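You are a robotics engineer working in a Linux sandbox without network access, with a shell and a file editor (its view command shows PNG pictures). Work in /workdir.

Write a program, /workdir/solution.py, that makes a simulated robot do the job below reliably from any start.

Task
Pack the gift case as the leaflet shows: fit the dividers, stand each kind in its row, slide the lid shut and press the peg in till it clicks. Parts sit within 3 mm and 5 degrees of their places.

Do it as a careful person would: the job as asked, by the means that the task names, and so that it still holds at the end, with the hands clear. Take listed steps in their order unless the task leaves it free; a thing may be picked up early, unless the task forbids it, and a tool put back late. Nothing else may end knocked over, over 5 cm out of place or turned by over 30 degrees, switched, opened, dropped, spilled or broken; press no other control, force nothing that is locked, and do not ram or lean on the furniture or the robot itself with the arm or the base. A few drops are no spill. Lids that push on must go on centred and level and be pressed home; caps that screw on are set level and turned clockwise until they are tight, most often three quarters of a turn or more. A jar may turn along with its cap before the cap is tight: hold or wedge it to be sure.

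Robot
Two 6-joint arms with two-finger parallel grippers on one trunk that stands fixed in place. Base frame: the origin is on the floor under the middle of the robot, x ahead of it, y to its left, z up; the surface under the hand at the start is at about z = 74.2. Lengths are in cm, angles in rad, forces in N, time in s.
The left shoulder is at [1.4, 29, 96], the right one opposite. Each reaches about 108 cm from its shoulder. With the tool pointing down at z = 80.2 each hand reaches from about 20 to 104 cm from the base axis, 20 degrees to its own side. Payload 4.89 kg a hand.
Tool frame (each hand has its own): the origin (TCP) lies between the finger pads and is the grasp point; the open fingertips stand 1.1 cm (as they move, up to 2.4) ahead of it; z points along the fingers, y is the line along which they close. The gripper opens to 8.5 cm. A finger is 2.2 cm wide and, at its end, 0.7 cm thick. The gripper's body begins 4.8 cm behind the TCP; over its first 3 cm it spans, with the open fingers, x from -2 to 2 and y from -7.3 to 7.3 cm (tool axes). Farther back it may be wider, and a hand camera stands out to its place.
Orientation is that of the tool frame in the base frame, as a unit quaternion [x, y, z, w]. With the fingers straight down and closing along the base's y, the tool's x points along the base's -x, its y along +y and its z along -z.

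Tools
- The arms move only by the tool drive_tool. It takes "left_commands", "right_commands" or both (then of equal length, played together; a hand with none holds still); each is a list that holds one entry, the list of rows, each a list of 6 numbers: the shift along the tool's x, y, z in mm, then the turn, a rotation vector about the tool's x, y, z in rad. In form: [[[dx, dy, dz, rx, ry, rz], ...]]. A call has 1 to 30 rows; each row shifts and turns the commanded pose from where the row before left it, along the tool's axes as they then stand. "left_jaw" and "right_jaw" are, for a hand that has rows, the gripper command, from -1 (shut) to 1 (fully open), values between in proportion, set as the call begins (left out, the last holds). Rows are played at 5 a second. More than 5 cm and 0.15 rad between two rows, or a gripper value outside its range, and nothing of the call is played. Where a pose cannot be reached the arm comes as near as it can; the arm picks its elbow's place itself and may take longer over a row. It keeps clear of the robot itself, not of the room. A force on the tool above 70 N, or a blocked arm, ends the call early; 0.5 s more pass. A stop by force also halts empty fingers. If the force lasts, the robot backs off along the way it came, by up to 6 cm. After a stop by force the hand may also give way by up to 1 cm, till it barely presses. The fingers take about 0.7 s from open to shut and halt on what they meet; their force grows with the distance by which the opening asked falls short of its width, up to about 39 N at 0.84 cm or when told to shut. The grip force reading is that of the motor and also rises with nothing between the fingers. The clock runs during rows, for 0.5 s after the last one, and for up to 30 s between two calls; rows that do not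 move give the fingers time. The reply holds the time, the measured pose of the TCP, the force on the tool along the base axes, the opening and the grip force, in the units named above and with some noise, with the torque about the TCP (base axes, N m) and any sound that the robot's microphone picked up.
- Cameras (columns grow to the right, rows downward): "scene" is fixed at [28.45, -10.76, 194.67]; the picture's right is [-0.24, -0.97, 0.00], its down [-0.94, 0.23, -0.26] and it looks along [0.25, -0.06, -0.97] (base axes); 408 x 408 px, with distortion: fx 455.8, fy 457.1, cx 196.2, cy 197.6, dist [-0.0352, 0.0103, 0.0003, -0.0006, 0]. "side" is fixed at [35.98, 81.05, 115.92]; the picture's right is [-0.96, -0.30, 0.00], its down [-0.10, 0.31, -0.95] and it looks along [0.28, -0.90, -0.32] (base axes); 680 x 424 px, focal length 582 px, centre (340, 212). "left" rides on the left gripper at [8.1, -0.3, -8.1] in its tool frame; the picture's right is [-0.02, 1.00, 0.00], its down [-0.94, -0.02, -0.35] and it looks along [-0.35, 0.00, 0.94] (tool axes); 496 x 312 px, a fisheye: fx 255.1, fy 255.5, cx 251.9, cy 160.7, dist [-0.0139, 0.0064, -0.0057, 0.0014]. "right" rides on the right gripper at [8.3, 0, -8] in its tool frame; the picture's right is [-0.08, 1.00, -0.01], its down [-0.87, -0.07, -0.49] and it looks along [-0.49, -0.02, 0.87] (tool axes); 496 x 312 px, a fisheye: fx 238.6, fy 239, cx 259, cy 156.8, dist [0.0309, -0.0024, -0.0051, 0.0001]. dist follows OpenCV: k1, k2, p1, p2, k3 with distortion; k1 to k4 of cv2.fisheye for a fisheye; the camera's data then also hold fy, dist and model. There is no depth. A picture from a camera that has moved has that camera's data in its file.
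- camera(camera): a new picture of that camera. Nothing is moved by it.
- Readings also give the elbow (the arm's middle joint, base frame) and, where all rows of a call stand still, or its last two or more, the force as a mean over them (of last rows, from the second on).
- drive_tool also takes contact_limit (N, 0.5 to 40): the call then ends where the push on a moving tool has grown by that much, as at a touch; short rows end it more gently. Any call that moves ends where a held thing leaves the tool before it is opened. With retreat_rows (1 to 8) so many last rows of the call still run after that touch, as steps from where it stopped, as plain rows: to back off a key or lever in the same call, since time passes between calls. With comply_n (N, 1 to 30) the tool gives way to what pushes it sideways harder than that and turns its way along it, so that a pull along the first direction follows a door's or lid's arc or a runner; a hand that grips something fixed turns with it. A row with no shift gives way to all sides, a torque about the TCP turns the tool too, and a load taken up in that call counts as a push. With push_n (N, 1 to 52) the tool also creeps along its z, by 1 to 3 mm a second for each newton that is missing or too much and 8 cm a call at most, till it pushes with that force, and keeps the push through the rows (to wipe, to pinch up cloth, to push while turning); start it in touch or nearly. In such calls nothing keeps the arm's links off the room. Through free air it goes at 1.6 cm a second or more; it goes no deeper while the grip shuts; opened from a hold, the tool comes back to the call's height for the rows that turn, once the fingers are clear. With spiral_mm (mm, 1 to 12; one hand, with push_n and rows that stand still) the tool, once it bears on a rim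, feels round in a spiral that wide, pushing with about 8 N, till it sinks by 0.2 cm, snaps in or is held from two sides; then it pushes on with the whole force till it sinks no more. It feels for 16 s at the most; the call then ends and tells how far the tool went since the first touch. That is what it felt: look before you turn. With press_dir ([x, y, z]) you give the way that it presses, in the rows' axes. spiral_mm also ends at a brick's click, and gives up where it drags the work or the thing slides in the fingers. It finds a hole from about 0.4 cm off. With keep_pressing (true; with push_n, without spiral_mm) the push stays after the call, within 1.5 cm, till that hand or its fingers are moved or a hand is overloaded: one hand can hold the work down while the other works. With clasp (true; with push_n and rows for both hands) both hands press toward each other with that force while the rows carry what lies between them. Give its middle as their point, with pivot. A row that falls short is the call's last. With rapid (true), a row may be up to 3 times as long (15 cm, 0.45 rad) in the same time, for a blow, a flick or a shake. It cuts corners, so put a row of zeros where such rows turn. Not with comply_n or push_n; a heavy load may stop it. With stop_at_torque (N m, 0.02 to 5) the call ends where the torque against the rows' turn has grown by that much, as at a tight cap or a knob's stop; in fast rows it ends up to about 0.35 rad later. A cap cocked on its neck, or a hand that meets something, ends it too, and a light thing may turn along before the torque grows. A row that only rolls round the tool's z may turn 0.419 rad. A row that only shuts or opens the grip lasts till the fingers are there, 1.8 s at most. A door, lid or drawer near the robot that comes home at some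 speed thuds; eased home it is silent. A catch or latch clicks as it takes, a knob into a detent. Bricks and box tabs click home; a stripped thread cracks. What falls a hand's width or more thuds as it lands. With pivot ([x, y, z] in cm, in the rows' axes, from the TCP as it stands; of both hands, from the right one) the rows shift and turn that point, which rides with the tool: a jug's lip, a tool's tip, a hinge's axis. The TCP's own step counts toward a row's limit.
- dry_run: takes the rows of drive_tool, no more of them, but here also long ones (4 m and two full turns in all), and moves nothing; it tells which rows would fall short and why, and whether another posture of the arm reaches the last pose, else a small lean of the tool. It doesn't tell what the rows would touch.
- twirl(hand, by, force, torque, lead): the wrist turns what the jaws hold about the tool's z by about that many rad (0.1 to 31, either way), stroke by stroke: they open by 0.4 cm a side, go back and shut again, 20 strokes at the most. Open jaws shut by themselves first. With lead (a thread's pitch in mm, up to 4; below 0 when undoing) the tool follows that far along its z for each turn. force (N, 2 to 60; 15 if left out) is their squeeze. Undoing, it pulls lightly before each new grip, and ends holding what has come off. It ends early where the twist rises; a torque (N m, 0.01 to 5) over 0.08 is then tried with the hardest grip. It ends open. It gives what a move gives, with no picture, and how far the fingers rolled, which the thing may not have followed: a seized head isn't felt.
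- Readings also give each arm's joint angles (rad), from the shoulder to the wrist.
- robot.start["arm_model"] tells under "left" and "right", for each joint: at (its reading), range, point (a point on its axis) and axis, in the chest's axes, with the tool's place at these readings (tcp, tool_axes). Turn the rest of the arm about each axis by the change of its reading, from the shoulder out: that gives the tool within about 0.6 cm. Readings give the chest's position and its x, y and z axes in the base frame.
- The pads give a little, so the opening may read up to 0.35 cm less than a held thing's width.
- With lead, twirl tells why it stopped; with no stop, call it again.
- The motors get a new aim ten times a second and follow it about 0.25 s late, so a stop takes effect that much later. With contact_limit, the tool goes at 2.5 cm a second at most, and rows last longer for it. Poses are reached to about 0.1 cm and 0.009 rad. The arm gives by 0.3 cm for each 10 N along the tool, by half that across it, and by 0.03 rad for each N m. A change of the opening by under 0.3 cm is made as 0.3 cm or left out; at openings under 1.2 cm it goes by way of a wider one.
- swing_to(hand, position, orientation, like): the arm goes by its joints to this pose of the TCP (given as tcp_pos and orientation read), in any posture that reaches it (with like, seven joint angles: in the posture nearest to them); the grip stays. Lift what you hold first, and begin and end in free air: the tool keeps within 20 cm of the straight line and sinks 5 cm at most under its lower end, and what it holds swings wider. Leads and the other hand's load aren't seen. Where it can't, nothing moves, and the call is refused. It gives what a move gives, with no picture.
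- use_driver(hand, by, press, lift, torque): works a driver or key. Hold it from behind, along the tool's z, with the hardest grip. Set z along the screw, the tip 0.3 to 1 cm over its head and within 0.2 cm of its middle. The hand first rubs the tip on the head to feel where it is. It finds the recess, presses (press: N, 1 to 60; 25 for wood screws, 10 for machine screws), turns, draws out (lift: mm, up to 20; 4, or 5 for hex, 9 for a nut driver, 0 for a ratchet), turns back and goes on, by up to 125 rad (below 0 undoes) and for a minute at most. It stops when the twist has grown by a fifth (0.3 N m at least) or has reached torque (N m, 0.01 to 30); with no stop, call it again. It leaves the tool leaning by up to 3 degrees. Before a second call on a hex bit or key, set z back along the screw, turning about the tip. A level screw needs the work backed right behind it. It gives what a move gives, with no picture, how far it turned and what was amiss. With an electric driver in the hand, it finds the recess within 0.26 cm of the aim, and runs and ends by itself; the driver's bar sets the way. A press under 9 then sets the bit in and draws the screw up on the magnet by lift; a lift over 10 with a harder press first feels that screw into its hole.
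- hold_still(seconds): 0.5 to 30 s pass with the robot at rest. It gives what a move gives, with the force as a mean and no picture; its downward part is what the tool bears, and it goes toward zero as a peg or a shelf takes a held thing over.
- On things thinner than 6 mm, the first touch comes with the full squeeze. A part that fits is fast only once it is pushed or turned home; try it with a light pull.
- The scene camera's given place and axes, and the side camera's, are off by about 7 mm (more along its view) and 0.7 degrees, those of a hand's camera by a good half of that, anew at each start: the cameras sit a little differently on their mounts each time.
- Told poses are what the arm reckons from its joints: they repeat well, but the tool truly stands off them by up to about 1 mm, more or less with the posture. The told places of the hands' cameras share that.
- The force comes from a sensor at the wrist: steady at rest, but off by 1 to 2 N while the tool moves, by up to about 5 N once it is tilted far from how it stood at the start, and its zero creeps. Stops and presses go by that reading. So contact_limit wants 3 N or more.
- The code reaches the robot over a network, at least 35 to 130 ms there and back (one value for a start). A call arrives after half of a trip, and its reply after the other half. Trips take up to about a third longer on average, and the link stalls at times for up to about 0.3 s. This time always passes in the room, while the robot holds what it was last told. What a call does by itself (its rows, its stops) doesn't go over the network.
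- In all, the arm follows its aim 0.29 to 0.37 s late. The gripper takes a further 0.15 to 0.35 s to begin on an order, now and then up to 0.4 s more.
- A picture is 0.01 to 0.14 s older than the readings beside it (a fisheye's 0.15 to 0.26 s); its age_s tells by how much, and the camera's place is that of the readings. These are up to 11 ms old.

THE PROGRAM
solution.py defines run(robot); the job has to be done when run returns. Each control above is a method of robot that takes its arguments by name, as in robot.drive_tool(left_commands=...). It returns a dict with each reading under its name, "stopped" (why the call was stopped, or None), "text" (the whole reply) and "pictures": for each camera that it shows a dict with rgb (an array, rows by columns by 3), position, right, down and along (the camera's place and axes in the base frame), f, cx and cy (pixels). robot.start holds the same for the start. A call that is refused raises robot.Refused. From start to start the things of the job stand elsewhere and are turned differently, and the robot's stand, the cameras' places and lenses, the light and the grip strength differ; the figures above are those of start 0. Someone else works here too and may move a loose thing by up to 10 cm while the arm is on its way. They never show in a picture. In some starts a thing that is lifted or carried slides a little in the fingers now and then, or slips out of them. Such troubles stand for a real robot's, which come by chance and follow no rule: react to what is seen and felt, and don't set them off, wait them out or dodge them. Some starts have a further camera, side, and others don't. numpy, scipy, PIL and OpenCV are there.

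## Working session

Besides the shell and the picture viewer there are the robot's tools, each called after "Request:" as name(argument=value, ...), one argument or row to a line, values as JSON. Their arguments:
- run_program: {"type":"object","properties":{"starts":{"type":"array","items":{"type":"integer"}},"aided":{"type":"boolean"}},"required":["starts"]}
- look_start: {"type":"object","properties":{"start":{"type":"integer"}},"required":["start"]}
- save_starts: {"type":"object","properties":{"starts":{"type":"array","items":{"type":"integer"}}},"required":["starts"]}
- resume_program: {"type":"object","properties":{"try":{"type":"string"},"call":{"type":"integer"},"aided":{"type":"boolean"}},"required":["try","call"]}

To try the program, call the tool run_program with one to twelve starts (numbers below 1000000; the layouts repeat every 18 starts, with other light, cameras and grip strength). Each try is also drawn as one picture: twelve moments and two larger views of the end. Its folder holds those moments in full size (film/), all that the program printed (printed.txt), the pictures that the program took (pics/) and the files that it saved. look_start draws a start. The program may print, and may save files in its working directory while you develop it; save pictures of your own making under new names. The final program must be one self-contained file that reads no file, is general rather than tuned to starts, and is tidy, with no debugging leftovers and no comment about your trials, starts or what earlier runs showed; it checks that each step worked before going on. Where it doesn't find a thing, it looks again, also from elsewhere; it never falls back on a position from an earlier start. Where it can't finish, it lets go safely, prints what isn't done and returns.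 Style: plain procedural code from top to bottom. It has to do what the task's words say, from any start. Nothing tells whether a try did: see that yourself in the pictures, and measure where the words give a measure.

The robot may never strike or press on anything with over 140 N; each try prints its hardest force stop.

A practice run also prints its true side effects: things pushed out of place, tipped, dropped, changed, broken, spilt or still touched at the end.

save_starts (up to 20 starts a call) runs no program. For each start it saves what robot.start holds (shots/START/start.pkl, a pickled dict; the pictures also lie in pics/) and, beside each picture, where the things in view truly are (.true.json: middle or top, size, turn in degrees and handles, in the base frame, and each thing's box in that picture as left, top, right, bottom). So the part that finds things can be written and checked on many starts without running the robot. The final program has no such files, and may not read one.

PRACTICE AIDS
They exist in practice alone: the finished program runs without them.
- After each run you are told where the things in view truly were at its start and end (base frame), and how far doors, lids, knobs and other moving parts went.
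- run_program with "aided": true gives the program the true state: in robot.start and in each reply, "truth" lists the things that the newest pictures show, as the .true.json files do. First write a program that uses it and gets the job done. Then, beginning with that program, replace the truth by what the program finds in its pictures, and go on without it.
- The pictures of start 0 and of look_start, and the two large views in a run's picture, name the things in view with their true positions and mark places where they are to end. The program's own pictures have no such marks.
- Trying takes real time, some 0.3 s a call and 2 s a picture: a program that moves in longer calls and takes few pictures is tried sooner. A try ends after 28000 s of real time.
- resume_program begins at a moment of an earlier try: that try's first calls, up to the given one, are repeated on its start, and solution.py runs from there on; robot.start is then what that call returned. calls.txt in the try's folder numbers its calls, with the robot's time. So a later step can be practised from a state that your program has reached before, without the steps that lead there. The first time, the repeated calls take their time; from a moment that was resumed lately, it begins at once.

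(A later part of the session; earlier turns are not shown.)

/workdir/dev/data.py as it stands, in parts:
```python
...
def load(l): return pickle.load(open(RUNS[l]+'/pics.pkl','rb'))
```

```bash
cd /workdir; cat dev/src/60_steps.py
```

```text
# ---------------------------------------------------------------- taking and putting

def lose(thing):
    """Forgets where a thing is; it will be hunted for."""
    if thing.kind in ORDER:
        now.things.remove(thing)
        now.lost = thing


def plan_for(thing, goal, hands=HANDS):
    plan = best_plan(thing, goal, hands=hands)
    if plan is None:
        raise Trouble("no hand can take the %s to its place" % thing.kind)
    return plan


def look_closely(hand, thing):
    """Measures a thing and the small things next to it from where the hand stands."""
    view, expected = take(hand), new_thing(thing.kind, thing.pose)
    for other in others(thing):
        middle = middle_of(other)
        if other.kind in (*ROWS, "block") and length(middle - middle_of(thing)) < 14 and visible(view, middle[None], others(other)):
            locate(view, other, 0.3 if other.packed else 1.2)
    if not locate(view, thing) or thing.kind != expected.kind:
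        now.ruled_out.append(expected)
        if thing.astray:
            thing.kind = expected.kind
            lose(thing)
        raise Trouble("the %s is not where it was" % expected.kind)


def short_of(grasp, distance):
    """The tool pose from which a grasp is approached: above it, as far as the thing between the jaws allows."""
    across = grasp[:3, 1]
    return shift(*distance * unit([0, 0, 1] - across[2] * across)) @ grasp


def close_on(thing, plan):
    """Goes down over a thing from just above it and shuts the fingers on it."""
    hand, grasp = plan.hand, thing.pose @ plan.hold
    if (move(hand, short_of(grasp, length((now.aim[hand] - grasp)[:3, 3])), contact_limit=6)
            or move(hand, grasp, step=0.35, contact_limit=5)):
        if length((tool(hand) - grasp)[:3, 3]) > 0.3:
            lose(thing)
            raise Trouble("the fingers ran into something at the %s" % thing.kind)
    if thing.kind in DIVIDER_END and plan.width > 1 and abs(apply(plan.hold, [0, 0, tip_ahead(plan.width)])[1]) < 0.15:
        # To get hold of the thin edges, the fingertips feel for what the divider lies on.
        if move(hand, grasp @ shift(z=0.9), step=0.06, contact_limit=4):
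            move(hand, now.aim[hand] @ shift(z=tip_ahead(opening(hand)) - tip_ahead(plan.width) - 0.03))
    if abs(set_opening(hand, 0) - plan.width) > (0.18 if thing.kind in DIVIDER_END else 0.4):
        set_opening(hand, plan.wide)
        lose(thing)
        raise Trouble("the fingers missed the %s" % thing.kind)


def note_held(hand, thing, hold, spin, origin):
    off = inverse(tool(hand)) @ thing.pose @ hold
    pose = shift(off[0, 3], 0, off[2, 3]) @ turn(y=rotation_of(off)[1]) @ inverse(hold)
    now.held = SimpleNamespace(hand=hand, thing=thing, pose=pose, spin=spin, width=opening(hand), origin=origin)
    thing.packed = False


def fetch(thing, goal):
    """Picks a thing up in such a way that the hand can take it to the goal."""
    plan = plan_for(thing, goal)
    hand, grasp = plan.hand, thing.pose @ plan.hold
    park(OTHER[hand])
    travel(hand, within_reach(hand, at_height(grasp, max(now.table + 16, grasp[2, 3] + 6))), FULL_OPENING)
    look_closely(hand, thing)
    plan = plan_for(thing, goal, [hand])
    expected = thing.pose
    travel(hand, short_of(thing.pose @ plan.hold, APPROACH), plan.wide)
    look_closely(hand, thing)
    if length(rotation_of(inverse(expected) @ thing.pose)) > 0.3:
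        raise Trouble("the %s has turned" % thing.kind)
    close_on(thing, plan)
    note_held(hand, thing, plan.hold, plan.spin, thing.pose)
    if move(hand, *way_out(thing, thing.pose)[1:] @ plan.hold, step=1.2):
        settle()
    check_grip()


def still_held():
    held = now.held
    if held and opening(held.hand) < held.width - min(0.8, 0.5 * held.width):
        held.thing.pose, now.held = tool(held.hand) @ held.pose, None
        lose(held.thing)
    return now.held is not None


def check_grip():
    if not still_held():
        raise Trouble("the %s has slipped out of the fingers" % now.lost.kind)


def check_lid():
    """Finds out how the lid sits in the fingers, with the camera of the hand that holds it."""
    view = take(now.held.hand)
    check_grip()
    lid, frame = now.held.thing, tool(now.held.hand)
    if match(view, lid, 1.2, frame, IN_FINGERS) + fit([view], lid, frame, IN_FINGERS) > 0.9:
        now.held.pose = inverse(frame) @ lid.pose


def meeting_place():
    return shift(56, 0, now.table + 35)


def inspect_load():
    """Finds out how the held thing sits in the fingers: it is held up for the other hand to look at."""
    held, views = now.held, []
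    thing, helper = held.thing, OTHER[held.hand]
    park(helper)
    travel(held.hand, meeting_place() @ FINGERS_DOWN)
    thing.pose, thing.shape, side = tool(held.hand) @ held.pose, FALLEN[thing.kind], SIDE[helper]
    for yaw in (-0.35, 0, 0.35):
        stand = shift(*middle_of(thing)) @ turn(z=yaw) @ shift(0, 14 * side, 14)
        move(helper, stand @ turn(x=-0.5 * side) @ turn(z=-side * np.pi / 2) @ FINGERS_DOWN, width=FULL_OPENING)
        views.append(take(helper))
    check_grip()
    frame, trials = tool(held.hand), []
    axes = IN_FINGERS + (3,) * (thing.kind in DIVIDER_END and held.width > 1)
    for swung in np.linspace(-0.9, 0.9, 11):
        thing.pose = frame @ turn(y=swung) @ held.pose
        match(views[1], thing, 1.5, frame, IN_FINGERS)
        trials.append((fit(views, thing, frame, axes), thing.pose))
    thing.score, thing.pose = max(trials, key=lambda trial: trial[0])
    if thing.score > 0.4:
        held.pose = inverse(frame) @ thing.pose


def holding_at(pose):
    """The tool pose that has the held thing at this pose."""
    return pose @ now.held.spin @ inverse(now.held.pose)


def can_place(goal):
    """Whether the hand can take its load to a goal as it now holds it; if so, settles which way round it goes."""
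    held = now.held
    spins = spins_of(held.thing.kind)
    costs = efforts(held.hand, held.thing, goal, (spins @ inverse(held.pose))[None], np.array([held.width]))[0]
    if np.isfinite(costs).any():
        held.spin = spins[np.argmin(costs)]
    return np.isfinite(costs).any()


def plan_hand_over(goal):
    """The other hand's hold on the held divider, and the pose in which the divider is offered to it."""
    held, taker, plans = now.held, OTHER[now.held.hand], []
    holds, widths, awkward = holds_for(held.thing)
    # If the taker can't finish the job, it should at least leave the middle free for the next hand-over.
    costs = awkward + np.minimum(efforts(taker, held.thing, goal, holds, widths).min(1), 30 - abs(holds[:, 0, 0, 3]).clip(0, 8))
    fist = new_thing("fist", inverse(held.pose) / ([now.scale] * 3 + [1]), gripper_shape(round(held.width + 1.5, 1)))
    room = room_at(points_of(holds, gripper_shape(2.5).points / now.scale), [fist]).min(-1)
    offers = meeting_place() @ nudged(np.eye(4), np.eye(4), (3, 4, 5), now.chance.uniform(-np.pi, np.pi, (6000, 3))) @ held.pose

    def strain(hand, tools):
        arm, behind = posture(hand, tools), posture(hand, tools @ shift(z=-12))
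        cost = 4 * ramp(SIDE[hand] * arm.wrist[:, 1], 17, 9) + (1 + tools[:, 2, 2]) ** 2 + 2 * ramp(abs(arm.roll), 2.2, 3.0)
        return np.where((np.minimum(arm.spare, behind.spare) > 2) & (SIDE[hand] * arm.wrist[:, 1] > 9) & (tools[:, 2, 2] < -0.2), cost, np.inf)

    offering = strain(held.hand, offers @ inverse(held.pose))
    for grip, spin in np.argwhere((room > 1.2) & (widths < 1)[:, None]):
        both = offering + strain(taker, offers @ holds[grip, spin])
        plans.append((costs[grip] + 3 / room[grip, spin] + both.min(), holds[grip, spin], offers[np.argmin(both)]))
    cost, hold, offer = min(plans, key=lambda plan: plan[0], default=(np.inf, None, None))
    if np.isinf(cost):
        raise Trouble("the %s can't be handed over" % held.thing.kind)
    return hold, offer


def hand_over(goal):
    """Passes the held divider to the other hand."""
    held = now.held
    thing, giver, taker = held.thing, held.hand, OTHER[held.hand]
    thing.astray = True
    hold, offer = plan_hand_over(goal)
    park(taker)
    travel(giver, offer @ inverse(held.pose))
    check_grip()
    thing.pose = tool(giver) @ held.pose
    grasp = thing.pose @ hold
    stopped = move(taker, grasp @ shift(z=-12), width=2.5) or move(taker, grasp, step=0.4, contact_limit=5)
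    if not stopped and abs(set_opening(taker, 0) - 0.3) < 0.18:
        note_held(taker, thing, hold, np.eye(4), held.origin)
    leaving = OTHER[now.held.hand]
    set_opening(leaving, opening(leaving) + 1.5)
    move(leaving, now.aim[leaving] @ shift(z=-12), step=1.0)


def lower(hand, goal):
    """Goes down to the goal and a little past it, till the hand feels a touch. Returns how far above the goal it ends."""
    if not move(hand, shift(z=1.0) @ goal, step=0.35, contact_limit=7):
        move(hand, shift(z=-0.4) @ goal, step=0.12, contact_limit=4)
    return tool(hand)[2, 3] - goal[2, 3]


def let_go(pose):
    held, now.held = now.held, None
    thing = held.thing
    thing.pose, thing.packed, thing.astray = pose, in_case(pose), thing.kind in ROWS and tilt_of(pose) > 0.1
    thing.shape = (FALLEN if thing.astray else SHAPES)[thing.kind]
    set_opening(held.hand, held.width + 0.5)
    move(held.hand, within_reach(held.hand, shift(z=6) @ now.aim[held.hand]), step=0.8)


def set_down(place):
    """Puts the held thing on the table or in the rack."""
    hand = now.held.hand
    park(OTHER[hand])
    travel(hand, shift(z=APPROACH) @ holding_at(place))
    check_grip()
    if lower(hand, holding_at(place)) > 2.5:
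        raise Trouble("the place for the %s is taken" % now.held.thing.kind)
    let_go(place)


def put_aside():
    """Puts the held thing back where it lay, or else on a free place."""
    thing, origin = now.held.thing, now.held.origin
    places = [origin] * (not thing.astray) + [*free_places(thing, lying=thing.kind in DIVIDER_END), *free_places(thing, lying=thing.kind in ROWS)]
    set_down(next((place for place in places if can_place(place)), origin))


def relay(thing, goal=None, keep_clear=()):
    """Moves a thing to a free place; given a goal, if possible to one from which a hand can take it there."""
    takers, givers = hands_at(thing, thing.pose), HANDS if goal is None else hands_at(thing, goal)
    stages = [(place, goal) for place in free_places(thing, keep_clear)]
    stages += [(place, None) for place in free_places(thing, keep_clear, True)[now.chance.integers(24):200] if thing.astray]
    for place, onward in stages if takers and givers else []:
        if (onward is None or best_plan(thing, onward, place, givers)) and best_plan(thing, place, hands=takers):
            fetch(thing, place)
            return set_down(place)
    lose(thing)
    raise Trouble("the %s can't be brought within reach" % thing.kind)


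def slide_clear(thing):
    """Slides a lying thing that the fingers can't get round into the open, with the shut fingertips on its top."""
    round_, around = thing.kind in TURNED, others(thing)
    top = shift(*points_of(thing.pose, [0, 0, 2.7])[0]) @ spot(z=max(TURNED[thing.kind])[0] if round_ else 0.15)
    presses = np.array([press for spin in spins_of("peg")[::3] for press, _, _ in pinches(top @ spin, 0, 0, (0, 0.25, 0.5))])
    offsets = grid(np.arange(-18, 19, 1.5), np.arange(-18, 19, 1.5), [0])
    # Across its axis a round thing would only roll away from under the fingers.
    offsets = offsets[abs(unit(offsets) @ thing.pose[:3, 2]) >= 0.93 * round_]
    points = points_of(shift(z=0.3) @ thing.pose, thing.shape.points)
    for offset in offsets[np.argsort(length(offsets))]:
        room = room_at(points + np.linspace(0, 1, 12)[:, None, None] * offset, around).min(1)
        if room.min() < min(room[0], 0) - 0.1 or not hands_at(thing, shift(*offset - unit(offset)) @ thing.pose):
            continue
        for hand in HANDS:
            cost = presses[:, 2, 2] + sum(np.where(reaches(hand, poses), hand_crowding(hand, shift(z=0.2) @ poses, 0, around), np.inf)
                                          + 0.02 * abs(posture(hand, poses).roll) for poses in (presses, shift(*offset) @ presses))
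            if np.isfinite(cost).any():
                press = presses[np.argmin(cost)]
                park(OTHER[hand])
                travel(hand, shift(z=2) @ press, 0)
                move(hand, shift(z=-0.6) @ press, step=0.1, contact_limit=4)
                move(hand, shift(z=-0.15) @ now.aim[hand], shift(*offset[:2], -0.15) @ now.aim[hand], step=0.3, contact_limit=15)
                return move(hand, shift(z=APPROACH) @ now.aim[hand], step=0.8)


def drag(thing, pose):
    """Slides the case or the rack over the table, after taking loose goods out of its way."""
    track = [new_thing(thing.kind, stage) for stage in way_out(thing, pose)]
    for other in others(thing):
        if other.kind in TURNED and not other.packed and floor_room(other, other.pose, track[:-1]) < 0.8:
            relay(other, keep_clear=track)
    plan = plan_for(thing, pose)
    hand, way = plan.hand, way_out(thing, pose)[::-1] @ plan.hold
    park(OTHER[hand])
    travel(hand, shift(z=APPROACH + 2) @ way[0], plan.wide)
    close_on(thing, plan)
    move(hand, *way, step=0.4, contact_limit=30)
    note_moved(thing, at_height(upright(tool(hand) @ inverse(plan.hold)), now.table))
    set_opening(hand, plan.wide)
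    move(hand, shift(z=APPROACH + 2) @ now.aim[hand], step=0.8)


def bring_to(seat):
    """Carries the held thing to where its way to a seat begins, and makes sure that the case is still there."""
    hand, thing = now.held.hand, now.held.thing
    for measured in (False, True):
        park(OTHER[hand])
        travel(hand, holding_at(way_out(thing, now.case.pose @ seat)[-1]))
        check_grip()
        if measured:
            break
        stand_in = new_thing("case", now.case.pose)
        # The lid hides the case from the hand that carries it.
        score = fit([take("scene" if thing.kind == "lid" else hand)], stand_in, axes=STANDING)
        if score > 0.4 and length((stand_in.pose - now.case.pose)[:2, 3]) < 0.3:
            break
        look_into_case()


def press_on(hand, top, most):
    """Presses on a point with shut fingers, till a click or up to a force. Returns how far above the point they end."""
    poses = np.array([within_reach(hand, shift(*top) @ turn(z=yaw) @ FINGERS_DOWN @ shift(z=-tip_ahead(0)), top)
                      for yaw in np.arange(8) * np.pi / 4])
    cost = abs(posture(hand, poses).roll) + np.minimum(hand_crowding(hand, shift(z=1) @ poses, 0, now.things), 20)
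    pose = poses[np.argmin(cost)]
    travel(hand, shift(z=2.5) @ pose, 0)
    move(hand, pose, step=0.1, contact_limit=4)
    for _ in range(25):
        last = now.clicks or tool(hand)[2, 3] < pose[2, 3] - 0.6
        move(hand, shift(z=-0.2) @ now.aim[hand], step=0.1, rest=3)
        if last or force(hand)[2] > most:
            break
    height = tool(hand)[2, 3] - pose[2, 3]
    move(hand, shift(z=5) @ now.aim[hand], step=0.8)
    return height


def put_in(seat):
    """Stands the held divider or container on its seat in the case."""
    hand, kind = now.held.hand, now.held.thing.kind
    bring_to(seat)
    pose = now.case.pose @ seat
    height = lower(hand, holding_at(pose))
    check_grip()
    if height > 2.0:
        raise Trouble("the %s does not go down" % kind)
    let_go(pose)
    if kind in DIVIDER_END and height > 0.25:
        press_on(hand, points_of(pose, [0, 0, DIVIDER_TOP])[0], 12)


def slide_lid(seat):
    """Feeds the lid's nose into the grooves and slides it to the end stop; where it catches, it tries a little aside."""
    hand = now.held.hand
    bring_to(seat)
    pose = now.case.pose @ seat
    outward = pose[:3, 0]
    for aside, lift in [(0, 0), (-0.18, 0), (0.18, 0), (0, 0.25), (0, -0.25), (-0.36, 0), (0.36, 0), (0, 0.5), (0, -0.5)]:
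        check_lid()
        mouth = holding_at(pose @ spot(LID_TRAVEL, aside, lift + 0.12))
        if move(hand, mouth, step=0.5, rest=3, contact_limit=5):
            break
        idle = force(hand)
        # The push has to stay light, or the whole case would slide along.
        for x, z, step in [(21.5, lift + 0.12, 0.15), (18, lift / 2, 0.15), (9, 0, 0.4), (1, 0, 0.4)]:
            stopped = move(hand, holding_at(pose @ spot(x, aside, z)), step=step, contact_limit=5.5)
            if stopped or (force(hand) - idle) @ outward > 5:
                break
        else:
            move(hand, holding_at(pose @ spot(-0.6, aside)), step=0.12, contact_limit=6)
            check_grip()
            return let_go(pose)
        check_grip()
        move(hand, shift(*outward * ((mouth - now.aim[hand])[:3, 3] @ outward)) @ now.aim[hand], step=0.8)
    raise Trouble("the lid does not slide")


def insert_peg(seat):
    """Sets the peg in. Its tip may land on the lid, and then on the sill: the hand feels round for each hole."""
    hand = now.held.hand
    bring_to(seat)
    pose = now.case.pose @ seat
    move(hand, shift(z=2) @ holding_at(pose), step=0.4, contact_limit=5)
    move(hand, shift(z=-0.3) @ holding_at(pose), step=0.1, contact_limit=4)
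    for low_enough, spiral in [(0, 4), (0, 4), (0.05, 8), (0.2, 4), (0.6, 0)]:
        check_grip()
        if tool(hand)[2, 3] - holding_at(pose)[2, 3] < low_enough:
            return let_go(pose)
        if spiral:
            drive(hand, [[0] * 6] * 3, push_n=8, spiral_mm=spiral, press_dir=(-tool(hand)[2, :3]).tolist())
            now.aim[hand] = tool(hand)
    raise Trouble("the peg does not find the hole")
```

```bash
cd /workdir; cat dev/src/70_job.py; cat dev/debug.py dev/drop.py dev/xp.py dev/x6.py dev/ed.py
```

```text
# ---------------------------------------------------------------- the job

def get_bearings():
    for attempts_left in (2, 1, 0):
        try:
            find_case()
            survey()
            calibrate()
            return survey()
        except Trouble:
            if not attempts_left:
                raise


def arrange_case():
    """Where a seat is out of reach or the lid's way is blocked, the case is moved as little as will do."""
    if now.good_stand is not None and abs(now.good_stand - now.case.pose).max() < 0.4:
        return
    if not workable(now.case.pose):
        look_into_case()
        stand = next((pose for pose in drag_places(now.case) if workable(shift(1.5) @ pose) and best_plan(now.case, pose)), None)
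        if stand is not None:
            drag(now.case, stand)
            look_into_case()
            survey()
            return
    now.good_stand = now.case.pose


def bring_rack(rack, kind, goal):
    """Drags the rack to where one hand can take its dividers to a goal. Returns whether there is such a place."""
    place = next((pose for pose in drag_places(rack) if best_plan(rack, pose) and all(
        best_plan(divider, goal, shift(1.5) @ pose @ inverse(rack.pose) @ divider.pose) for divider in loose(kind))), None)
    if place is not None:
        now.rack_home = rack.pose if now.rack_home is None else now.rack_home
        drag(rack, place)
    return place is not None


def take_up(kind, goal):
    """Picks up the loose thing of a kind that is easiest to take to a goal; if none can be taken there, one is brought nearer."""
    for _ in range(5):
        if kind in DIVIDER_END and not any(thing.astray for thing in loose(kind)):
            find_dividers()
        if not loose(kind):
            hunt(kind, middle_of(next(iter(all_of("rack") * (kind in DIVIDER_END)), now.case)))
        choice = [thing for thing in loose(kind) if thing.astray] or loose(kind)
        costs = {thing: plan.cost for thing in choice if (plan := best_plan(thing, goal))}
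        if costs:
            return fetch(min(costs, key=costs.get), goal)
        thing = max(choice, key=lambda thing: len(hands_at(thing, thing.pose)))
        if tilt_of(thing.pose) > 0.5 and not hands_at(thing, thing.pose):
            slide_clear(thing)
            lose(thing)
            recover()
        elif kind not in DIVIDER_END:
            relay(thing, goal)
        elif thing.astray or not bring_rack(*all_of("rack"), kind, goal):
            thing.astray = True
            fetch(thing, None)
            return get_good_hold(goal)
    raise Trouble("no hand can take a %s to its place" % kind)


def get_good_hold(goal):
    """Makes sure that the load is held so that it can go to a goal: if not, a divider is handed over, all else put down."""
    for _ in range(6):
        inspect_load()
        if can_place(goal):
            return
        if now.held.thing.kind not in DIVIDER_END:
            return put_aside()
        hand_over(goal)
    raise Trouble("the hands get no good hold of the %s" % now.held.thing.kind)


def miss_of(thing, seat):
    return length((thing.pose - now.case.pose @ seat)[:2, 3])


def open_seats():
    """The kinds and seats that are still to be packed, in the leaflet's order."""
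    return [(kind, seat) for kind in ORDER for seat in seats(kind)
            if not any(thing.packed and not thing.astray and miss_of(thing, seat) < 2 for thing in all_of(kind))]


def check_packing(newest):
    """Measures the thing that has just been packed and the goods around it; what sits off its seat is marked astray."""
    view = look_into_case()
    newest.leeway *= 1.25
    for thing in all_of(*ROWS) if newest.kind in ROWS else [newest]:
        if thing.packed and locate(view, thing, 0.45 if thing.kind in DIVIDER_END else 1.2):
            miss = min(miss_of(thing, seat) for seat in seats(thing.kind))
            thing.astray = miss > thing.leeway + 0.08 * (thing is not newest) + 0.3 * (thing.kind == "peg")
        elif thing is newest:
            lose(thing)
            raise Trouble("the %s is not in its place" % thing.kind)


def lock(peg):
    """Presses the peg home."""
    top = points_of(now.case.pose, [HOLE_X, 0, PEG_HOME + TURNED["peg"][-1][-1]])[0]
    hand = nearest_hand(top)
    park(OTHER[hand])
    height = press_on(hand, top, 55)
    if height < -0.6 or not now.clicks and height > 0.2:
        lose(peg)
        raise Trouble("the peg has not clicked")


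def rise():
    """Takes the hands straight up, so that even a load that has swung in the fingers clears everything."""
    for hand in HANDS:
        move(hand, within_reach(hand, at_height(now.aim[hand], max(now.aim[hand][2, 3], now.table + 27))), step=1.5)


def recover():
    """Takes stock anew after a mishap."""
    rise()
    still_held()
    look_into_case()
    if now.lost and now.lost.kind in DIVIDER_END:
        find_dividers()
        if len(all_of(*DIVIDER_END)) == 4:
            now.lost = None
    if now.lost:
        hunt(now.lost.kind, middle_of(now.lost))
    else:
        survey()


def pack(kind, seat, regrip):
    """Gets one thing onto its seat and checks that it is there."""
    if now.held and regrip and kind not in DIVIDER_END:
        inspect_load()
        put_aside()
    elif now.held and now.held.thing.kind != kind:
        put_aside()
    elif now.held:
        get_good_hold(now.case.pose @ seat)
    if not now.held:
        arrange_case()
        take_up(kind, now.case.pose @ seat)
    thing, now.clicks = now.held.thing, 0
    {"lid": slide_lid, "peg": insert_peg}.get(kind, put_in)(seat)
    check_packing(thing)


def pack_all():
    """Fills one seat after the other and locks the case; after a mishap it takes stock and tries again."""
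    mishaps, shaken = Counter(), False
    while True:
        stage = len(open_seats())
        try:
            if shaken:
                recover()
            shaken = False
            if not open_seats():
                return lock(*all_of("peg"))
            pack(*open_seats()[0], regrip=mishaps[stage] % 2 == 0)
        except Trouble:
            mishaps[stage], shaken = mishaps[stage] + 1, True
            if mishaps[stage] > 12:
                raise


def tidy_up():
    """Lets go of what is still held, puts the rack back if it was moved, and takes the hands clear."""
    for _ in range(3):
        try:
            rise()
            if still_held():
                put_aside()
            for rack in all_of("rack"):
                if now.rack_home is not None and length((rack.pose - now.rack_home)[:2, 3]) > 3.5:
                    drag(rack, now.rack_home)
            return park(*HANDS)
        except (Trouble, now.robot.Refused) as trouble:
            print("While tidying up: %s." % trouble)


def run(robot):
    begin(robot)
    try:
        get_bearings()
        pack_all()
    except (Trouble, DeadEnd, robot.Refused) as trouble:
        print("Stopped: %s. Not done: %s." % (trouble, ", ".join([kind for kind, _ in open_seats()] + ["locking"])))
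    tidy_up()

# ======== development hooks (not part of the final program)
import pickle as _pk, time as _time, traceback as _tb
np.set_printoptions(precision=2, suppress=True, linewidth=170)
_L = open('log.txt', 'w'); _PICS = []; _TR = {}
def log(*a): print('%6.1f' % now.reply.get('time', 0), *[('%.2f' % x if isinstance(x, (float, np.floating)) else x) for x in a], file=_L, flush=True)
def _state():
    return dict(scale=now.scale, table=now.table, camera_fix=dict(now.camera_fix), table_edges=getattr(now, 'table_edges', None), table_colour=now.table_colour, balance=dict(now.balance), wall=now.wall,
                things=[(t.kind, t.pose, t.packed, t.shape if t.kind not in SHAPES else None) for t in now.things], flags=[(t.astray, t.shape is FALLEN.get(t.kind)) for t in now.things], held=now.held and now.held.thing in now.things and (now.held.hand, now.held.thing.kind, now.held.pose, now.things.index(now.held.thing)), bias=dict(now.bias))
class _R:
    def __init__(s, r): s.r = r; s.start = r.start; s.Refused = r.Refused
    def __getattr__(s, n):
        def f(**k):
            r = getattr(s.r, n)(**k)
            if n == 'camera':
                P = dict(r['pictures'][k['camera']]); P.pop('rgb')
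                P.update(cam=k['camera'], last={a: b for a, b in now.reply.items() if a not in ('pictures', 'text', 'truth')}, truth=r.get('truth'), state=_state())
                _PICS.append(P); _TR['t'] = r.get('truth') or []
            else:
                if r.get('stopped'): log('   touch' if 'as much as was asked' in r['stopped'] else '   STOP ' + r['stopped'][:90], *[np.array(r[h + q]) for h in HANDS if h + '_commands' in k for q in ('_wrist_force', '_tcp_pos')])
                for key in r:
                    if 'sound' in key or 'heard' in key: log('   SOUND', key, r[key])
            return r
        return f
def _err(t, pose=None):
    pose = t.pose if pose is None else pose
    c = points_of(pose, t.shape.middle + [.312 * (t.kind == 'case'), 0, 0])[0]
    T = [u for u in _TR.get('t', []) if t.kind in u['name'].replace('sliding', '')]
    if not T: return 'at %s' % c
    u = min(T, key=lambda u: length(c - u['centre']))
    yaw = '' if t.kind in TURNED else ' yaw %.1f' % np.degrees(wrap(2 * (heading(pose) - np.radians(u['yaw']))) / 2)
    return 'err %s%s tilt %.1f/%s' % (c - u['centre'], yaw, np.degrees(tilt_of(pose)), u['tilt'])
def _hook(name, after=None, before=None):
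    if name not in globals(): return
    f = globals()[name]
    def g(*a, **k):
        if before: before(*a, **k)
        r = f(*a, **k)
        if after: after(r, *a, **k)
        return r
    globals()[name] = g
def _ti(s, *a): Exception.__init__(s, *a); log('!! TROUBLE', *a, '(pic %d)' % (len(_PICS) - 1))
Trouble.__init__ = _ti
_hook('calibrate', lambda r: log('calibrated', '%.4f' % now.scale, now.table, now.case.score, now.bias['left'], now.bias['right'], _err(now.case), *[now.camera_fix[h] * [1, 1, 1, 57, 57, 57] for h in HANDS]))
_hook('survey', lambda r, *a, **k: log('survey pic', len(_PICS) - 1, ' '.join('%s(%.0f,%.0f|%.1f)' % (t.kind[:4], *t.pose[:2, 3], t.score or t.shape.size) for t in now.things if not t.packed), 'missing', missing()))
_hook('look_into_rack', lambda r, k: log('  dividers pic', len(_PICS) - 1, *['%s %.2f %s' % (t.kind[0], t.score, _err(t)[:30]) for t in riders(k)]))
_hook('examine', lambda r, v, k, p: log('  EXAMINE', k, p, 'pics', len(_PICS) - len(v), len(_PICS) - 1, 'score', r.score, 'at', apply(inverse(now.case.pose), middle_of(r)), _err(r)))
_hook('inspect_load', lambda r: log('  INSPECT pic', len(_PICS) - 1, now.held.thing.score, 'slid', (inverse(_TR['p']) @ now.held.pose)[:3, 3], rotation_of(inverse(_TR['p']) @ now.held.pose) * 57, _err(now.held.thing)), lambda: _TR.update(p=now.held.pose))
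_hook('plan_hand_over', lambda r, g: log('  HAND OVER from', now.held.hand, r[0][:3, 3], r[0][:3, 2]))
_hook('close_on', lambda r, t, p: log(' gripped', t.kind, p.hand, 'cost', p.cost, 'w', p.width, opening(p.hand), 'slack', p.wide - p.width, 'hold', p.hold[:3, 3], p.hold[:3, 2]))
_hook('locate', lambda r, v, t, *a, **k: t in now.things and (not t.packed or t.astray or not r or t.kind not in ROWS) and log('  locate', t.kind, v.camera, 'pic', len(_PICS) - 1, r, t.score, _err(t)))
_hook('locate_case', lambda r, v, *a, **k: log('  case', v.camera, 'pic', len(_PICS) - 1, now.case.score, _err(now.case)))
_hook('fetch', None, lambda t, *a, **k: log('FETCH', t.kind, t.pose[:2, 3]))
_hook('check_lid', lambda r: log('  load pic', len(_PICS) - 1, _err(now.held.thing)))
_hook('lower', lambda r, h, *a, **k: log('  lower', r, force(h)))
_run = run
def run(robot):
    t0 = _time.process_time()
    try: _run(_R(robot))
    except Exception: log(_tb.format_exc()); print(_tb.format_exc()[-100:])
    log('END cpu', _time.process_time() - t0)
    _pk.dump(dict(pics=_PICS, state=_state(), start={k: v for k, v in robot.start.items() if k != 'pictures'}), open('pics.pkl', 'wb'))

_hook('check_packing', lambda r, t: log('PLACED', t.kind, min(miss_of(t, s) for s in seats(t.kind)), *['ASTRAY ' + u.kind for u in now.things if u.astray]))
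_hook('press_on', lambda r, h, *a: log('  pressed', r, now.clicks))
_hook('drag', None, lambda t, p: log('DRAG', t.kind, (p - t.pose)[:2, 3], np.degrees(wrap(heading(p) - heading(t.pose)))))
_hook('set_down', None, lambda p: log('SET DOWN', p[:2, 3]))
_hook('hunt', None, lambda k, p: log('HUNT', k, p))
_hook('bring_to', lambda r, s: log('  brought pic', len(_PICS) - 1, _err(now.held.thing)))

# ---- practice only: lets the held thing fall at a given share of the next traverse
_D = dict(at=None, rg=None)
_drive0 = drive
def drive(hand, rows, **options):
    if _D['at'] is not None and now.held and now.held.hand == hand and not options:
        rows = np.array(rows); far = length((rows[:, :3].sum(0) @ tool(hand)[:3, :3].T)[:2]) > 50
        if far or _D['at'] < 0:
            k = int(np.clip(abs(_D['at']) * len(rows) - 2, 0, len(rows) - 1)); w = now.held.width; end = _D['at'] >= 1; _D['at'] = None
            if end: k = len(rows); rows = np.vstack([rows, np.zeros((2, 6))])
            if k: _drive0(hand, rows[:k])
            _drive0(hand, rows[k:k + 4], **{hand + '_jaw': min(1, 2 * (w + 1.0) / FULL_OPENING - 1)})
            _drive0(hand, [[0] * 6], **{hand + '_jaw': -1}); log('FORCED DROP', now.held.thing.kind, tool(hand)[:3, 3])
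            return 'the held thing left the tool'
    return _drive0(hand, rows, **options)
_P={'long divider':1,'short divider':1}; _STOP='bottle'

# ---- practice only: forced drops within the real job
_X = dict(n=0, done=set())
_close_on6, _pack6 = close_on, pack
def close_on(thing, plan):
    _close_on6(thing, plan); k = len(open_seats()); rg = _X['rg']
    if thing.kind in ORDER and k not in _X['done']:
        _X['done'].add(k)
        if rg.random() < _P.get(thing.kind, 0): _D['at'] = -rg.uniform(.3, .99) if rg.random() < 0.25 else rg.uniform(0, 1.05)
def pack(kind, seat, regrip):
    if kind == _STOP: raise DeadEnd('test over')
    _X.setdefault('rg', np.random.default_rng(int(abs(now.table) * 1e5)))
    _pack6(kind, seat, regrip)
def rep(f,a,b):
    p='/workdir/dev/'+(f if f.endswith('.py') else [x for x in __import__('glob').glob('src/%s*'%f,root_dir='/workdir/dev')][0]); s=open(p).read()
    assert s.count(a)==1,(f,s.count(a),a); open(p,'w').write(s.replace(a,b))
def fun(name,new):
    import glob,re
    for p in glob.glob('/workdir/dev/src/*.py'):
        s=open(p).read(); m=re.search(r'^def %s\(.*?(?=\n\n\n|\n*\Z)'%name,s,re.S|re.M)
        if m:
            s=s[:m.start()]+new.strip('\n')+s[m.end():]
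            open(p,'w').write(re.sub(r'\n{4,}','\n\n\n',s).rstrip('\n')+'\n'); return
    raise KeyError(name)
```

```bash
cd /workdir; cat > /tmp/a.py <<'E'
import pickle, numpy as np
np.set_printoptions(precision=2, suppress=True, linewidth=170)
import sys; sys.path.insert(0,'/workdir')
D=pickle.load(open('runs/020_start270/pics.pkl','rb'))
for k in range(258,292):
    P=D['pics'][k]; l=P['last']
    print(k,P['cam'],l['time'],np.array(l['left_tcp_pos']),np.array(l['left_joint angles']),np.array(l['right_tcp_pos']))
E
python3 /tmp/a.py; grep -n "EXAMINE\|STOP\|TROUBLE\|HUNT" runs/020_start270/log.txt | cut -c1-150 | sed -n 40,70p
```

```text
258 right 2197.5 [ 34.03  36.05 114.19] [-0.27 -0.58  0.    1.97  1.4   1.58 -0.27] [ 68.25 -35.06  98.2 ]
259 right 2202.5 [ 34.03  36.06 114.19] [-0.27 -0.58  0.    1.97  1.4   1.58 -0.27] [ 70.86 -28.82  98.21]
260 right 2207.6 [ 34.03  36.05 114.19] [-0.27 -0.58  0.    1.97  1.4   1.58 -0.27] [ 65.95 -24.09  98.24]
261 right 2212.6 [ 34.03  36.05 114.19] [-0.27 -0.58  0.    1.97  1.4   1.58 -0.27] [ 59.77 -26.9   98.21]
262 right 2235.1 [ 34.03  36.05 114.19] [-0.27 -0.58  0.    1.97  1.4   1.58 -0.27] [ 65.95 -17.97 108.1 ]
263 right 2240.2 [ 34.04  36.05 114.19] [-0.27 -0.58  0.    1.97  1.4   1.58 -0.27] [ 72.09 -16.77 108.13]
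264 right 2245.3 [ 34.03  36.06 114.19] [-0.27 -0.58  0.    1.97  1.4   1.58 -0.27] [ 73.09 -10.42 108.14]
265 right 2250.3 [ 34.03  36.05 114.19] [-0.27 -0.58  0.    1.97  1.4   1.58 -0.27] [ 67.6   -7.21 108.1 ]
266 right 2255.4 [ 34.03  36.05 114.19] [-0.27 -0.58  0.    1.97  1.4   1.58 -0.27] [ 62.6  -11.13 108.07]
267 left 2284.5 [ 39.89 -59.36  87.75] [ 1.1   1.44  0.    0.28  2.6   1.5  -2.46] [ 34.04 -36.03 114.33]
268 left 2292.2 [ 40.38 -53.    92.62] [ 1.09  1.13  0.    0.73  2.64  1.56 -2.38] [ 34.04 -36.05 114.33]
269 left 2295.4 [ 40.38 -53.    92.62] [ 1.09  1.13  0.    0.73  2.64  1.56 -2.38] [ 34.04 -36.05 114.33]
270 left 2298.7 [ 40.38 -53.    92.62] [ 1.09  1.13  0.    0.73  2.64  1.56 -2.38] [ 34.04 -36.05 114.33]
271 left 2304.9 [ 40.3  -52.8   92.67] [ 1.09  1.12  0.    0.74  2.63  1.55 -2.38] [ 34.03 -36.05 114.33]
272 left 2311.1 [ 40.3  -52.8   92.67] [ 1.09  1.12  0.    0.74  2.63  1.55 -2.38] [ 34.03 -36.05 114.33]
273 right 2334.1 [ 40.25 -52.69  92.67] [ 1.09  1.12  0.    0.75  2.63  1.56 -2.37] [ 34.03 -36.05 114.33]
274 right 2342.3 [ 40.25 -52.69  92.67] [ 1.09  1.12  0.    0.75  2.63  1.56 -2.37] [ 34.04 -36.05 114.33]
275 right 2350.8 [ 40.25 -52.69  92.67] [ 1.09  1.12  0.    0.75  2.63  1.56 -2.37] [ 34.03 -36.05 114.33]
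276 right 2359.1 [ 40.24 -52.69  92.67] [ 1.09  1.12  0.    0.75  2.63  1.56 -2.37] [ 34.03 -36.05 114.33]
277 right 2368.6 [ 40.24 -52.69  92.67] [ 1.09  1.12  0.    0.75  2.63  1.56 -2.37] [ 34.03 -36.05 114.33]
278 right 2389.8 [ 40.24 -52.69  92.67] [ 1.09  1.12  0.    0.75  2.63  1.56 -2.37] [ 34.04 -36.05 114.33]
279 right 2399.5 [ 40.25 -52.69  92.67] [ 1.09  1.12  0.    0.75  2.63  1.56 -2.37] [ 34.03 -36.05 114.33]
280 right 2408.8 [ 40.24 -52.69  92.67] [ 1.09  1.12  0.    0.75  2.63  1.56 -2.37] [ 34.03 -36.05 114.33]
281 right 2418.3 [ 40.24 -52.69  92.67] [ 1.09  1.12  0.    0.75  2.63  1.56 -2.37] [ 34.03 -36.05 114.33]
282 right 2427.6 [ 40.25 -52.69  92.67] [ 1.09  1.12  0.    0.75  2.63  1.56 -2.37] [ 34.04 -36.05 114.33]
283 scene 2447.0 [ 40.25 -52.69  92.67] [ 1.09  1.12  0.    0.75  2.63  1.56 -2.37] [ 34.04 -36.05 114.33]
284 left 2460.0 [ 40.25 -52.69  92.67] [ 1.09  1.12  0.    0.75  2.63  1.56 -2.37] [ 34.04 -36.05 114.33]
285 left 2465.2 [ 40.25 -52.69  92.67] [ 1.09  1.12  0.    0.75  2.63  1.56 -2.37] [ 34.03 -36.05 114.33]
286 scene 2471.4 [ 40.25 -52.69  92.67] [ 1.09  1.12  0.    0.75  2.63  1.56 -2.37] [ 34.04 -36.05 114.33]
287 left 2476.1 [ 40.25 -52.69  92.67] [ 1.09  1.12  0.    0.75  2.63  1.56 -2.37] [ 34.03 -36.05 114.33]
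288 scene 2482.6 [ 40.25 -52.69  92.67] [ 1.09  1.12  0.    0.75  2.63  1.56 -2.37] [ 34.03 -36.05 114.33]
289 left 2488.2 [ 40.24 -52.69  92.67] [ 1.09  1.12  0.    0.75  2.63  1.56 -2.37] [ 34.03 -36.05 114.32]
290 scene 2494.4 [ 40.24 -52.69  92.67] [ 1.09  1.12  0.    0.75  2.63  1.56 -2.37] [ 34.04 -36.05 114.33]
291 left 2500.1 [ 40.25 -52.69  92.67] [ 1.09  1.12  0.    0.75  2.63  1.56 -2.37] [ 34.03 -36.05 114.33]
79:1297.2 HUNT long divider [ 68.42 -65.35  77.45]
80:1323.1   EXAMINE long divider [ 68.42 -65.35  78.19] pics 158 161 score 1.47 at [ 3.88 46.32 -7.27] err [ -6.3  -77.22 -10.58] yaw -77.9 tilt 7.1/0
81:1357.3   EXAMINE long divider [ 69.7  -65.62  66.92] pics 162 165 score 1.03 at [ 0.03 -2.95  3.49] err [ -7.32 -27.81   0.19] yaw -53.6 tilt 0.0/0
82:1396.1   EXAMINE long divider [ 69.   -19.14  78.19] pics 166 170 score 0.23 at [0.97 3.26 3.49] err [ -7.64 -34.08   0.19] yaw -53.1 tilt 0.0/0
83:1423.7   EXAMINE long divider [ 95.11 -76.23  78.19] pics 171 173 score 1.25 at [-38.21  47.12   3.47] err [ 35.67 -73.87   0.16] yaw 20.0 tilt 143
84:1466.5   EXAMINE long divider [111.67 -62.27  77.66] pics 174 178 score 0.90 at [-40.86  40.82   3.14] err [ 37.68 -67.34  -0.16] yaw 19.8 tilt 150
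85:1505.2   EXAMINE long divider [ 65.   -60.    78.19] pics 179 182 score 1.66 at [ 7.45 33.18 -0.6 ] err [-11.15 -64.5   -3.91] yaw 12.1 tilt 91.3/0
86:1546.0   EXAMINE long divider [ 64.85 -52.9   73.59] pics 183 187 score 1.51 at [ 7.65 33.2  -0.28] err [-11.34 -64.53  -3.59] yaw 12.0 tilt 89.8/0
90:1600.5 HUNT long divider [ 64.66 -52.93  74.72]
91:1633.0   EXAMINE long divider [ 64.66 -52.93  78.19] pics 191 195 score 0.85 at [-0.5  29.65 -3.15] err [ -3.61 -60.17  -6.45] yaw -71.9 tilt 10.4/
92:1665.0   EXAMINE long divider [ 68.24 -69.    78.19] pics 196 199 score 0.72 at [ 0.09 -2.11  3.49] err [ -7.32 -28.62   0.19] yaw -54.1 tilt 0.0/0
93:1702.7   EXAMINE long divider [ 68.98 -19.11  78.19] pics 200 204 score 0.23 at [1.03 3.27 3.49] err [ -7.72 -34.07   0.19] yaw -53.0 tilt 0.0/0
94:1735.0   EXAMINE long divider [ 68.24 -69.    78.19] pics 205 208 score 0.71 at [ 0.12 -2.08  3.49] err [ -7.34 -28.65   0.19] yaw -54.4 tilt 0.0/0
95:1759.4   EXAMINE long divider [ 95.19 -76.33  78.19] pics 209 211 score 1.21 at [-37.03  51.21   3.46] err [ 34.86 -78.04   0.15] yaw 19.9 tilt 144
96:1803.4   EXAMINE long divider [110.86 -66.44  77.65] pics 212 216 score 0.87 at [-36.58  54.94   3.2 ] err [ 34.78 -81.79  -0.11] yaw 19.5 tilt 150
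97:1841.9   EXAMINE long divider [ 65.   -60.    78.19] pics 217 220 score 0.69 at [ 0.29 -2.25  3.49] err [ -7.53 -28.5    0.19] yaw -59.0 tilt 0.0/0
98:1882.1   EXAMINE long divider [ 65.   -45.    78.19] pics 221 225 score 1.00 at [-0.31 30.67 -2.81] err [ -3.7  -61.21  -6.12] yaw -72.6 tilt 12.4/
99:1926.0   EXAMINE long divider [ 72.3  -49.61  71.38] pics 226 230 score 0.61 at [-0.6  32.97  0.47] err [ -3.19 -63.46  -2.84] yaw -74.1 tilt 70.1/
100:1966.3   EXAMINE long divider [ 50.   -60.    78.19] pics 231 234 score 0.49 at [-0.31 -3.09  3.49] err [ -7.02 -27.61   0.19] yaw -46.6 tilt 0.0/
101:2005.7   EXAMINE long divider [ 50.   -45.    78.19] pics 235 239 score 1.08 at [13.67  2.72  2.93] err [-20.36 -34.76  -0.37] yaw 23.1 tilt 43.4/
102:2047.9   EXAMINE long divider [ 55.64 -23.16  77.13] pics 240 244 score 0.89 at [12.99 -1.81  6.15] err [-17.03 -31.98   2.84] yaw 36.0 tilt 135.9
103:2092.5   EXAMINE long divider [ 80.   -60.    78.19] pics 245 249 score 0.64 at [-0.5  -2.92  3.49] err [ -6.81 -27.76   0.19] yaw -54.3 tilt 0.0/
104:2133.8   EXAMINE long divider [ 80.   -45.    78.19] pics 250 254 score 0.95 at [-2.4  31.42 -1.32] err [ -1.55 -61.74  -4.62] yaw -67.8 tilt 28.6
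105:2172.8   EXAMINE long divider [ 65.   -75.    78.19] pics 255 256 score 1.11 at [-9.85 71.48  1.09] err [   9.8  -100.88   -2.21] yaw -82.1 tilt 6
106:2212.6   EXAMINE long divider [ 65.   -30.    78.19] pics 257 261 score 1.19 at [ 0.34 -6.37 15.14] err [ -7.98 -24.41  11.84] yaw -6.0 tilt 112.4
107:2255.4   EXAMINE long divider [ 68.02 -12.81  89.34] pics 262 266 score 1.14 at [  4.93 -10.68   9.01] err [-12.97 -20.57   5.7 ] yaw -53.2 tilt 1
108:2311.1   EXAMINE long divider [ 50.   -75.    78.19] pics 267 272 score 1.20 at [34.54 69.71 -8.4 ] err [ -34.55 -103.48  -11.71] yaw -71.1 tilt 5
109:2368.6   EXAMINE long divider [ 50.   -30.    78.19] pics 273 277 score 1.32 at [10.47 -0.48 12.14] err [-17.49 -31.27   8.83] yaw -38.9 tilt 59.6
110:2427.6   EXAMINE long divider [ 58.51 -19.67  86.33] pics 278 282 score 1.73 at [  8.79 -27.96  -6.96] err [-15.41  -5.55 -10.26] yaw 4.7 tilt 61.
114:2460.0 !! TROUBLE the long divider is not where it was (pic 284)
121:2494.4 !! TROUBLE the case can't be measured (pic 290)
```

```bash
cd /workdir; ls runs/020_start270 | head; awk '$0 ~ /22[678][0-9]\./' runs/020_start270/calls.txt | cut -c1-300 | head -30; cat > /tmp/a.py <<'E'
import pickle, numpy as np
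D=pickle.load(open('runs/020_start270/pics.pkl','rb'))
print(D['pics'][268]['last'])
E
python3 /tmp/a.py
```

```text
calls.txt
film
film.png
log.txt
pics
pics.pkl
printed.txt
solution.py
1129 2273.1 s drive_tool
1130 2274.1 s drive_tool
1131 2280.5 s drive_tool
1132 2283.3 s drive_tool
1133 2284.5 s hold_still
1134 2284.6 s camera
1135 2285.7 s drive_tool
1136 2286.9 s drive_tool
1137 2288.1 s drive_tool
1138 2289.1 s drive_tool
{'stopped': None, 'time': 2292.2, 'left_tcp_pos': [40.38, -53.0, 92.62], 'left_orientation': [0.913, -0.152, 0.224, 0.305], 'left_wrist_force': [2.9, 1.3, -0.1], 'left_mean force': [2.87, 1.22, -0.04], 'left_torque': [-0.1, 0.23, -0.36], 'left_width': 8.52, 'left_grip_force': 0.0, 'left_joint angles': [1.087, 1.131, 0.0, 0.73, 2.637, 1.559, -2.381], 'left_elbow': [23.21, 7.57, 114.11], 'right_tcp_pos': [34.04, -36.05, 114.33], 'right_orientation': [0.001, 1.0, -0.003, -0.001], 'right_wrist_force': [-1.4, 3.4, 0.6], 'right_mean force': [-1.34, 3.39, 0.71], 'right_torque': [-0.47, -0.2, -0.05], 'right_width': 8.48, 'right_grip_force': 0.0, 'right_joint angles': [-0.272, -0.576, 0.0, 1.97, 1.393, 1.576, -0.271], 'right_elbow': [-16.1, -35.11, 131.6], 'chest position': [-0.0, 0.01, 95.99], 'chest axes': [[1.0, 0.0, 0.0], [0.0, 1.0, 0.0], [0.0, 0.0, 1.0]]}
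```

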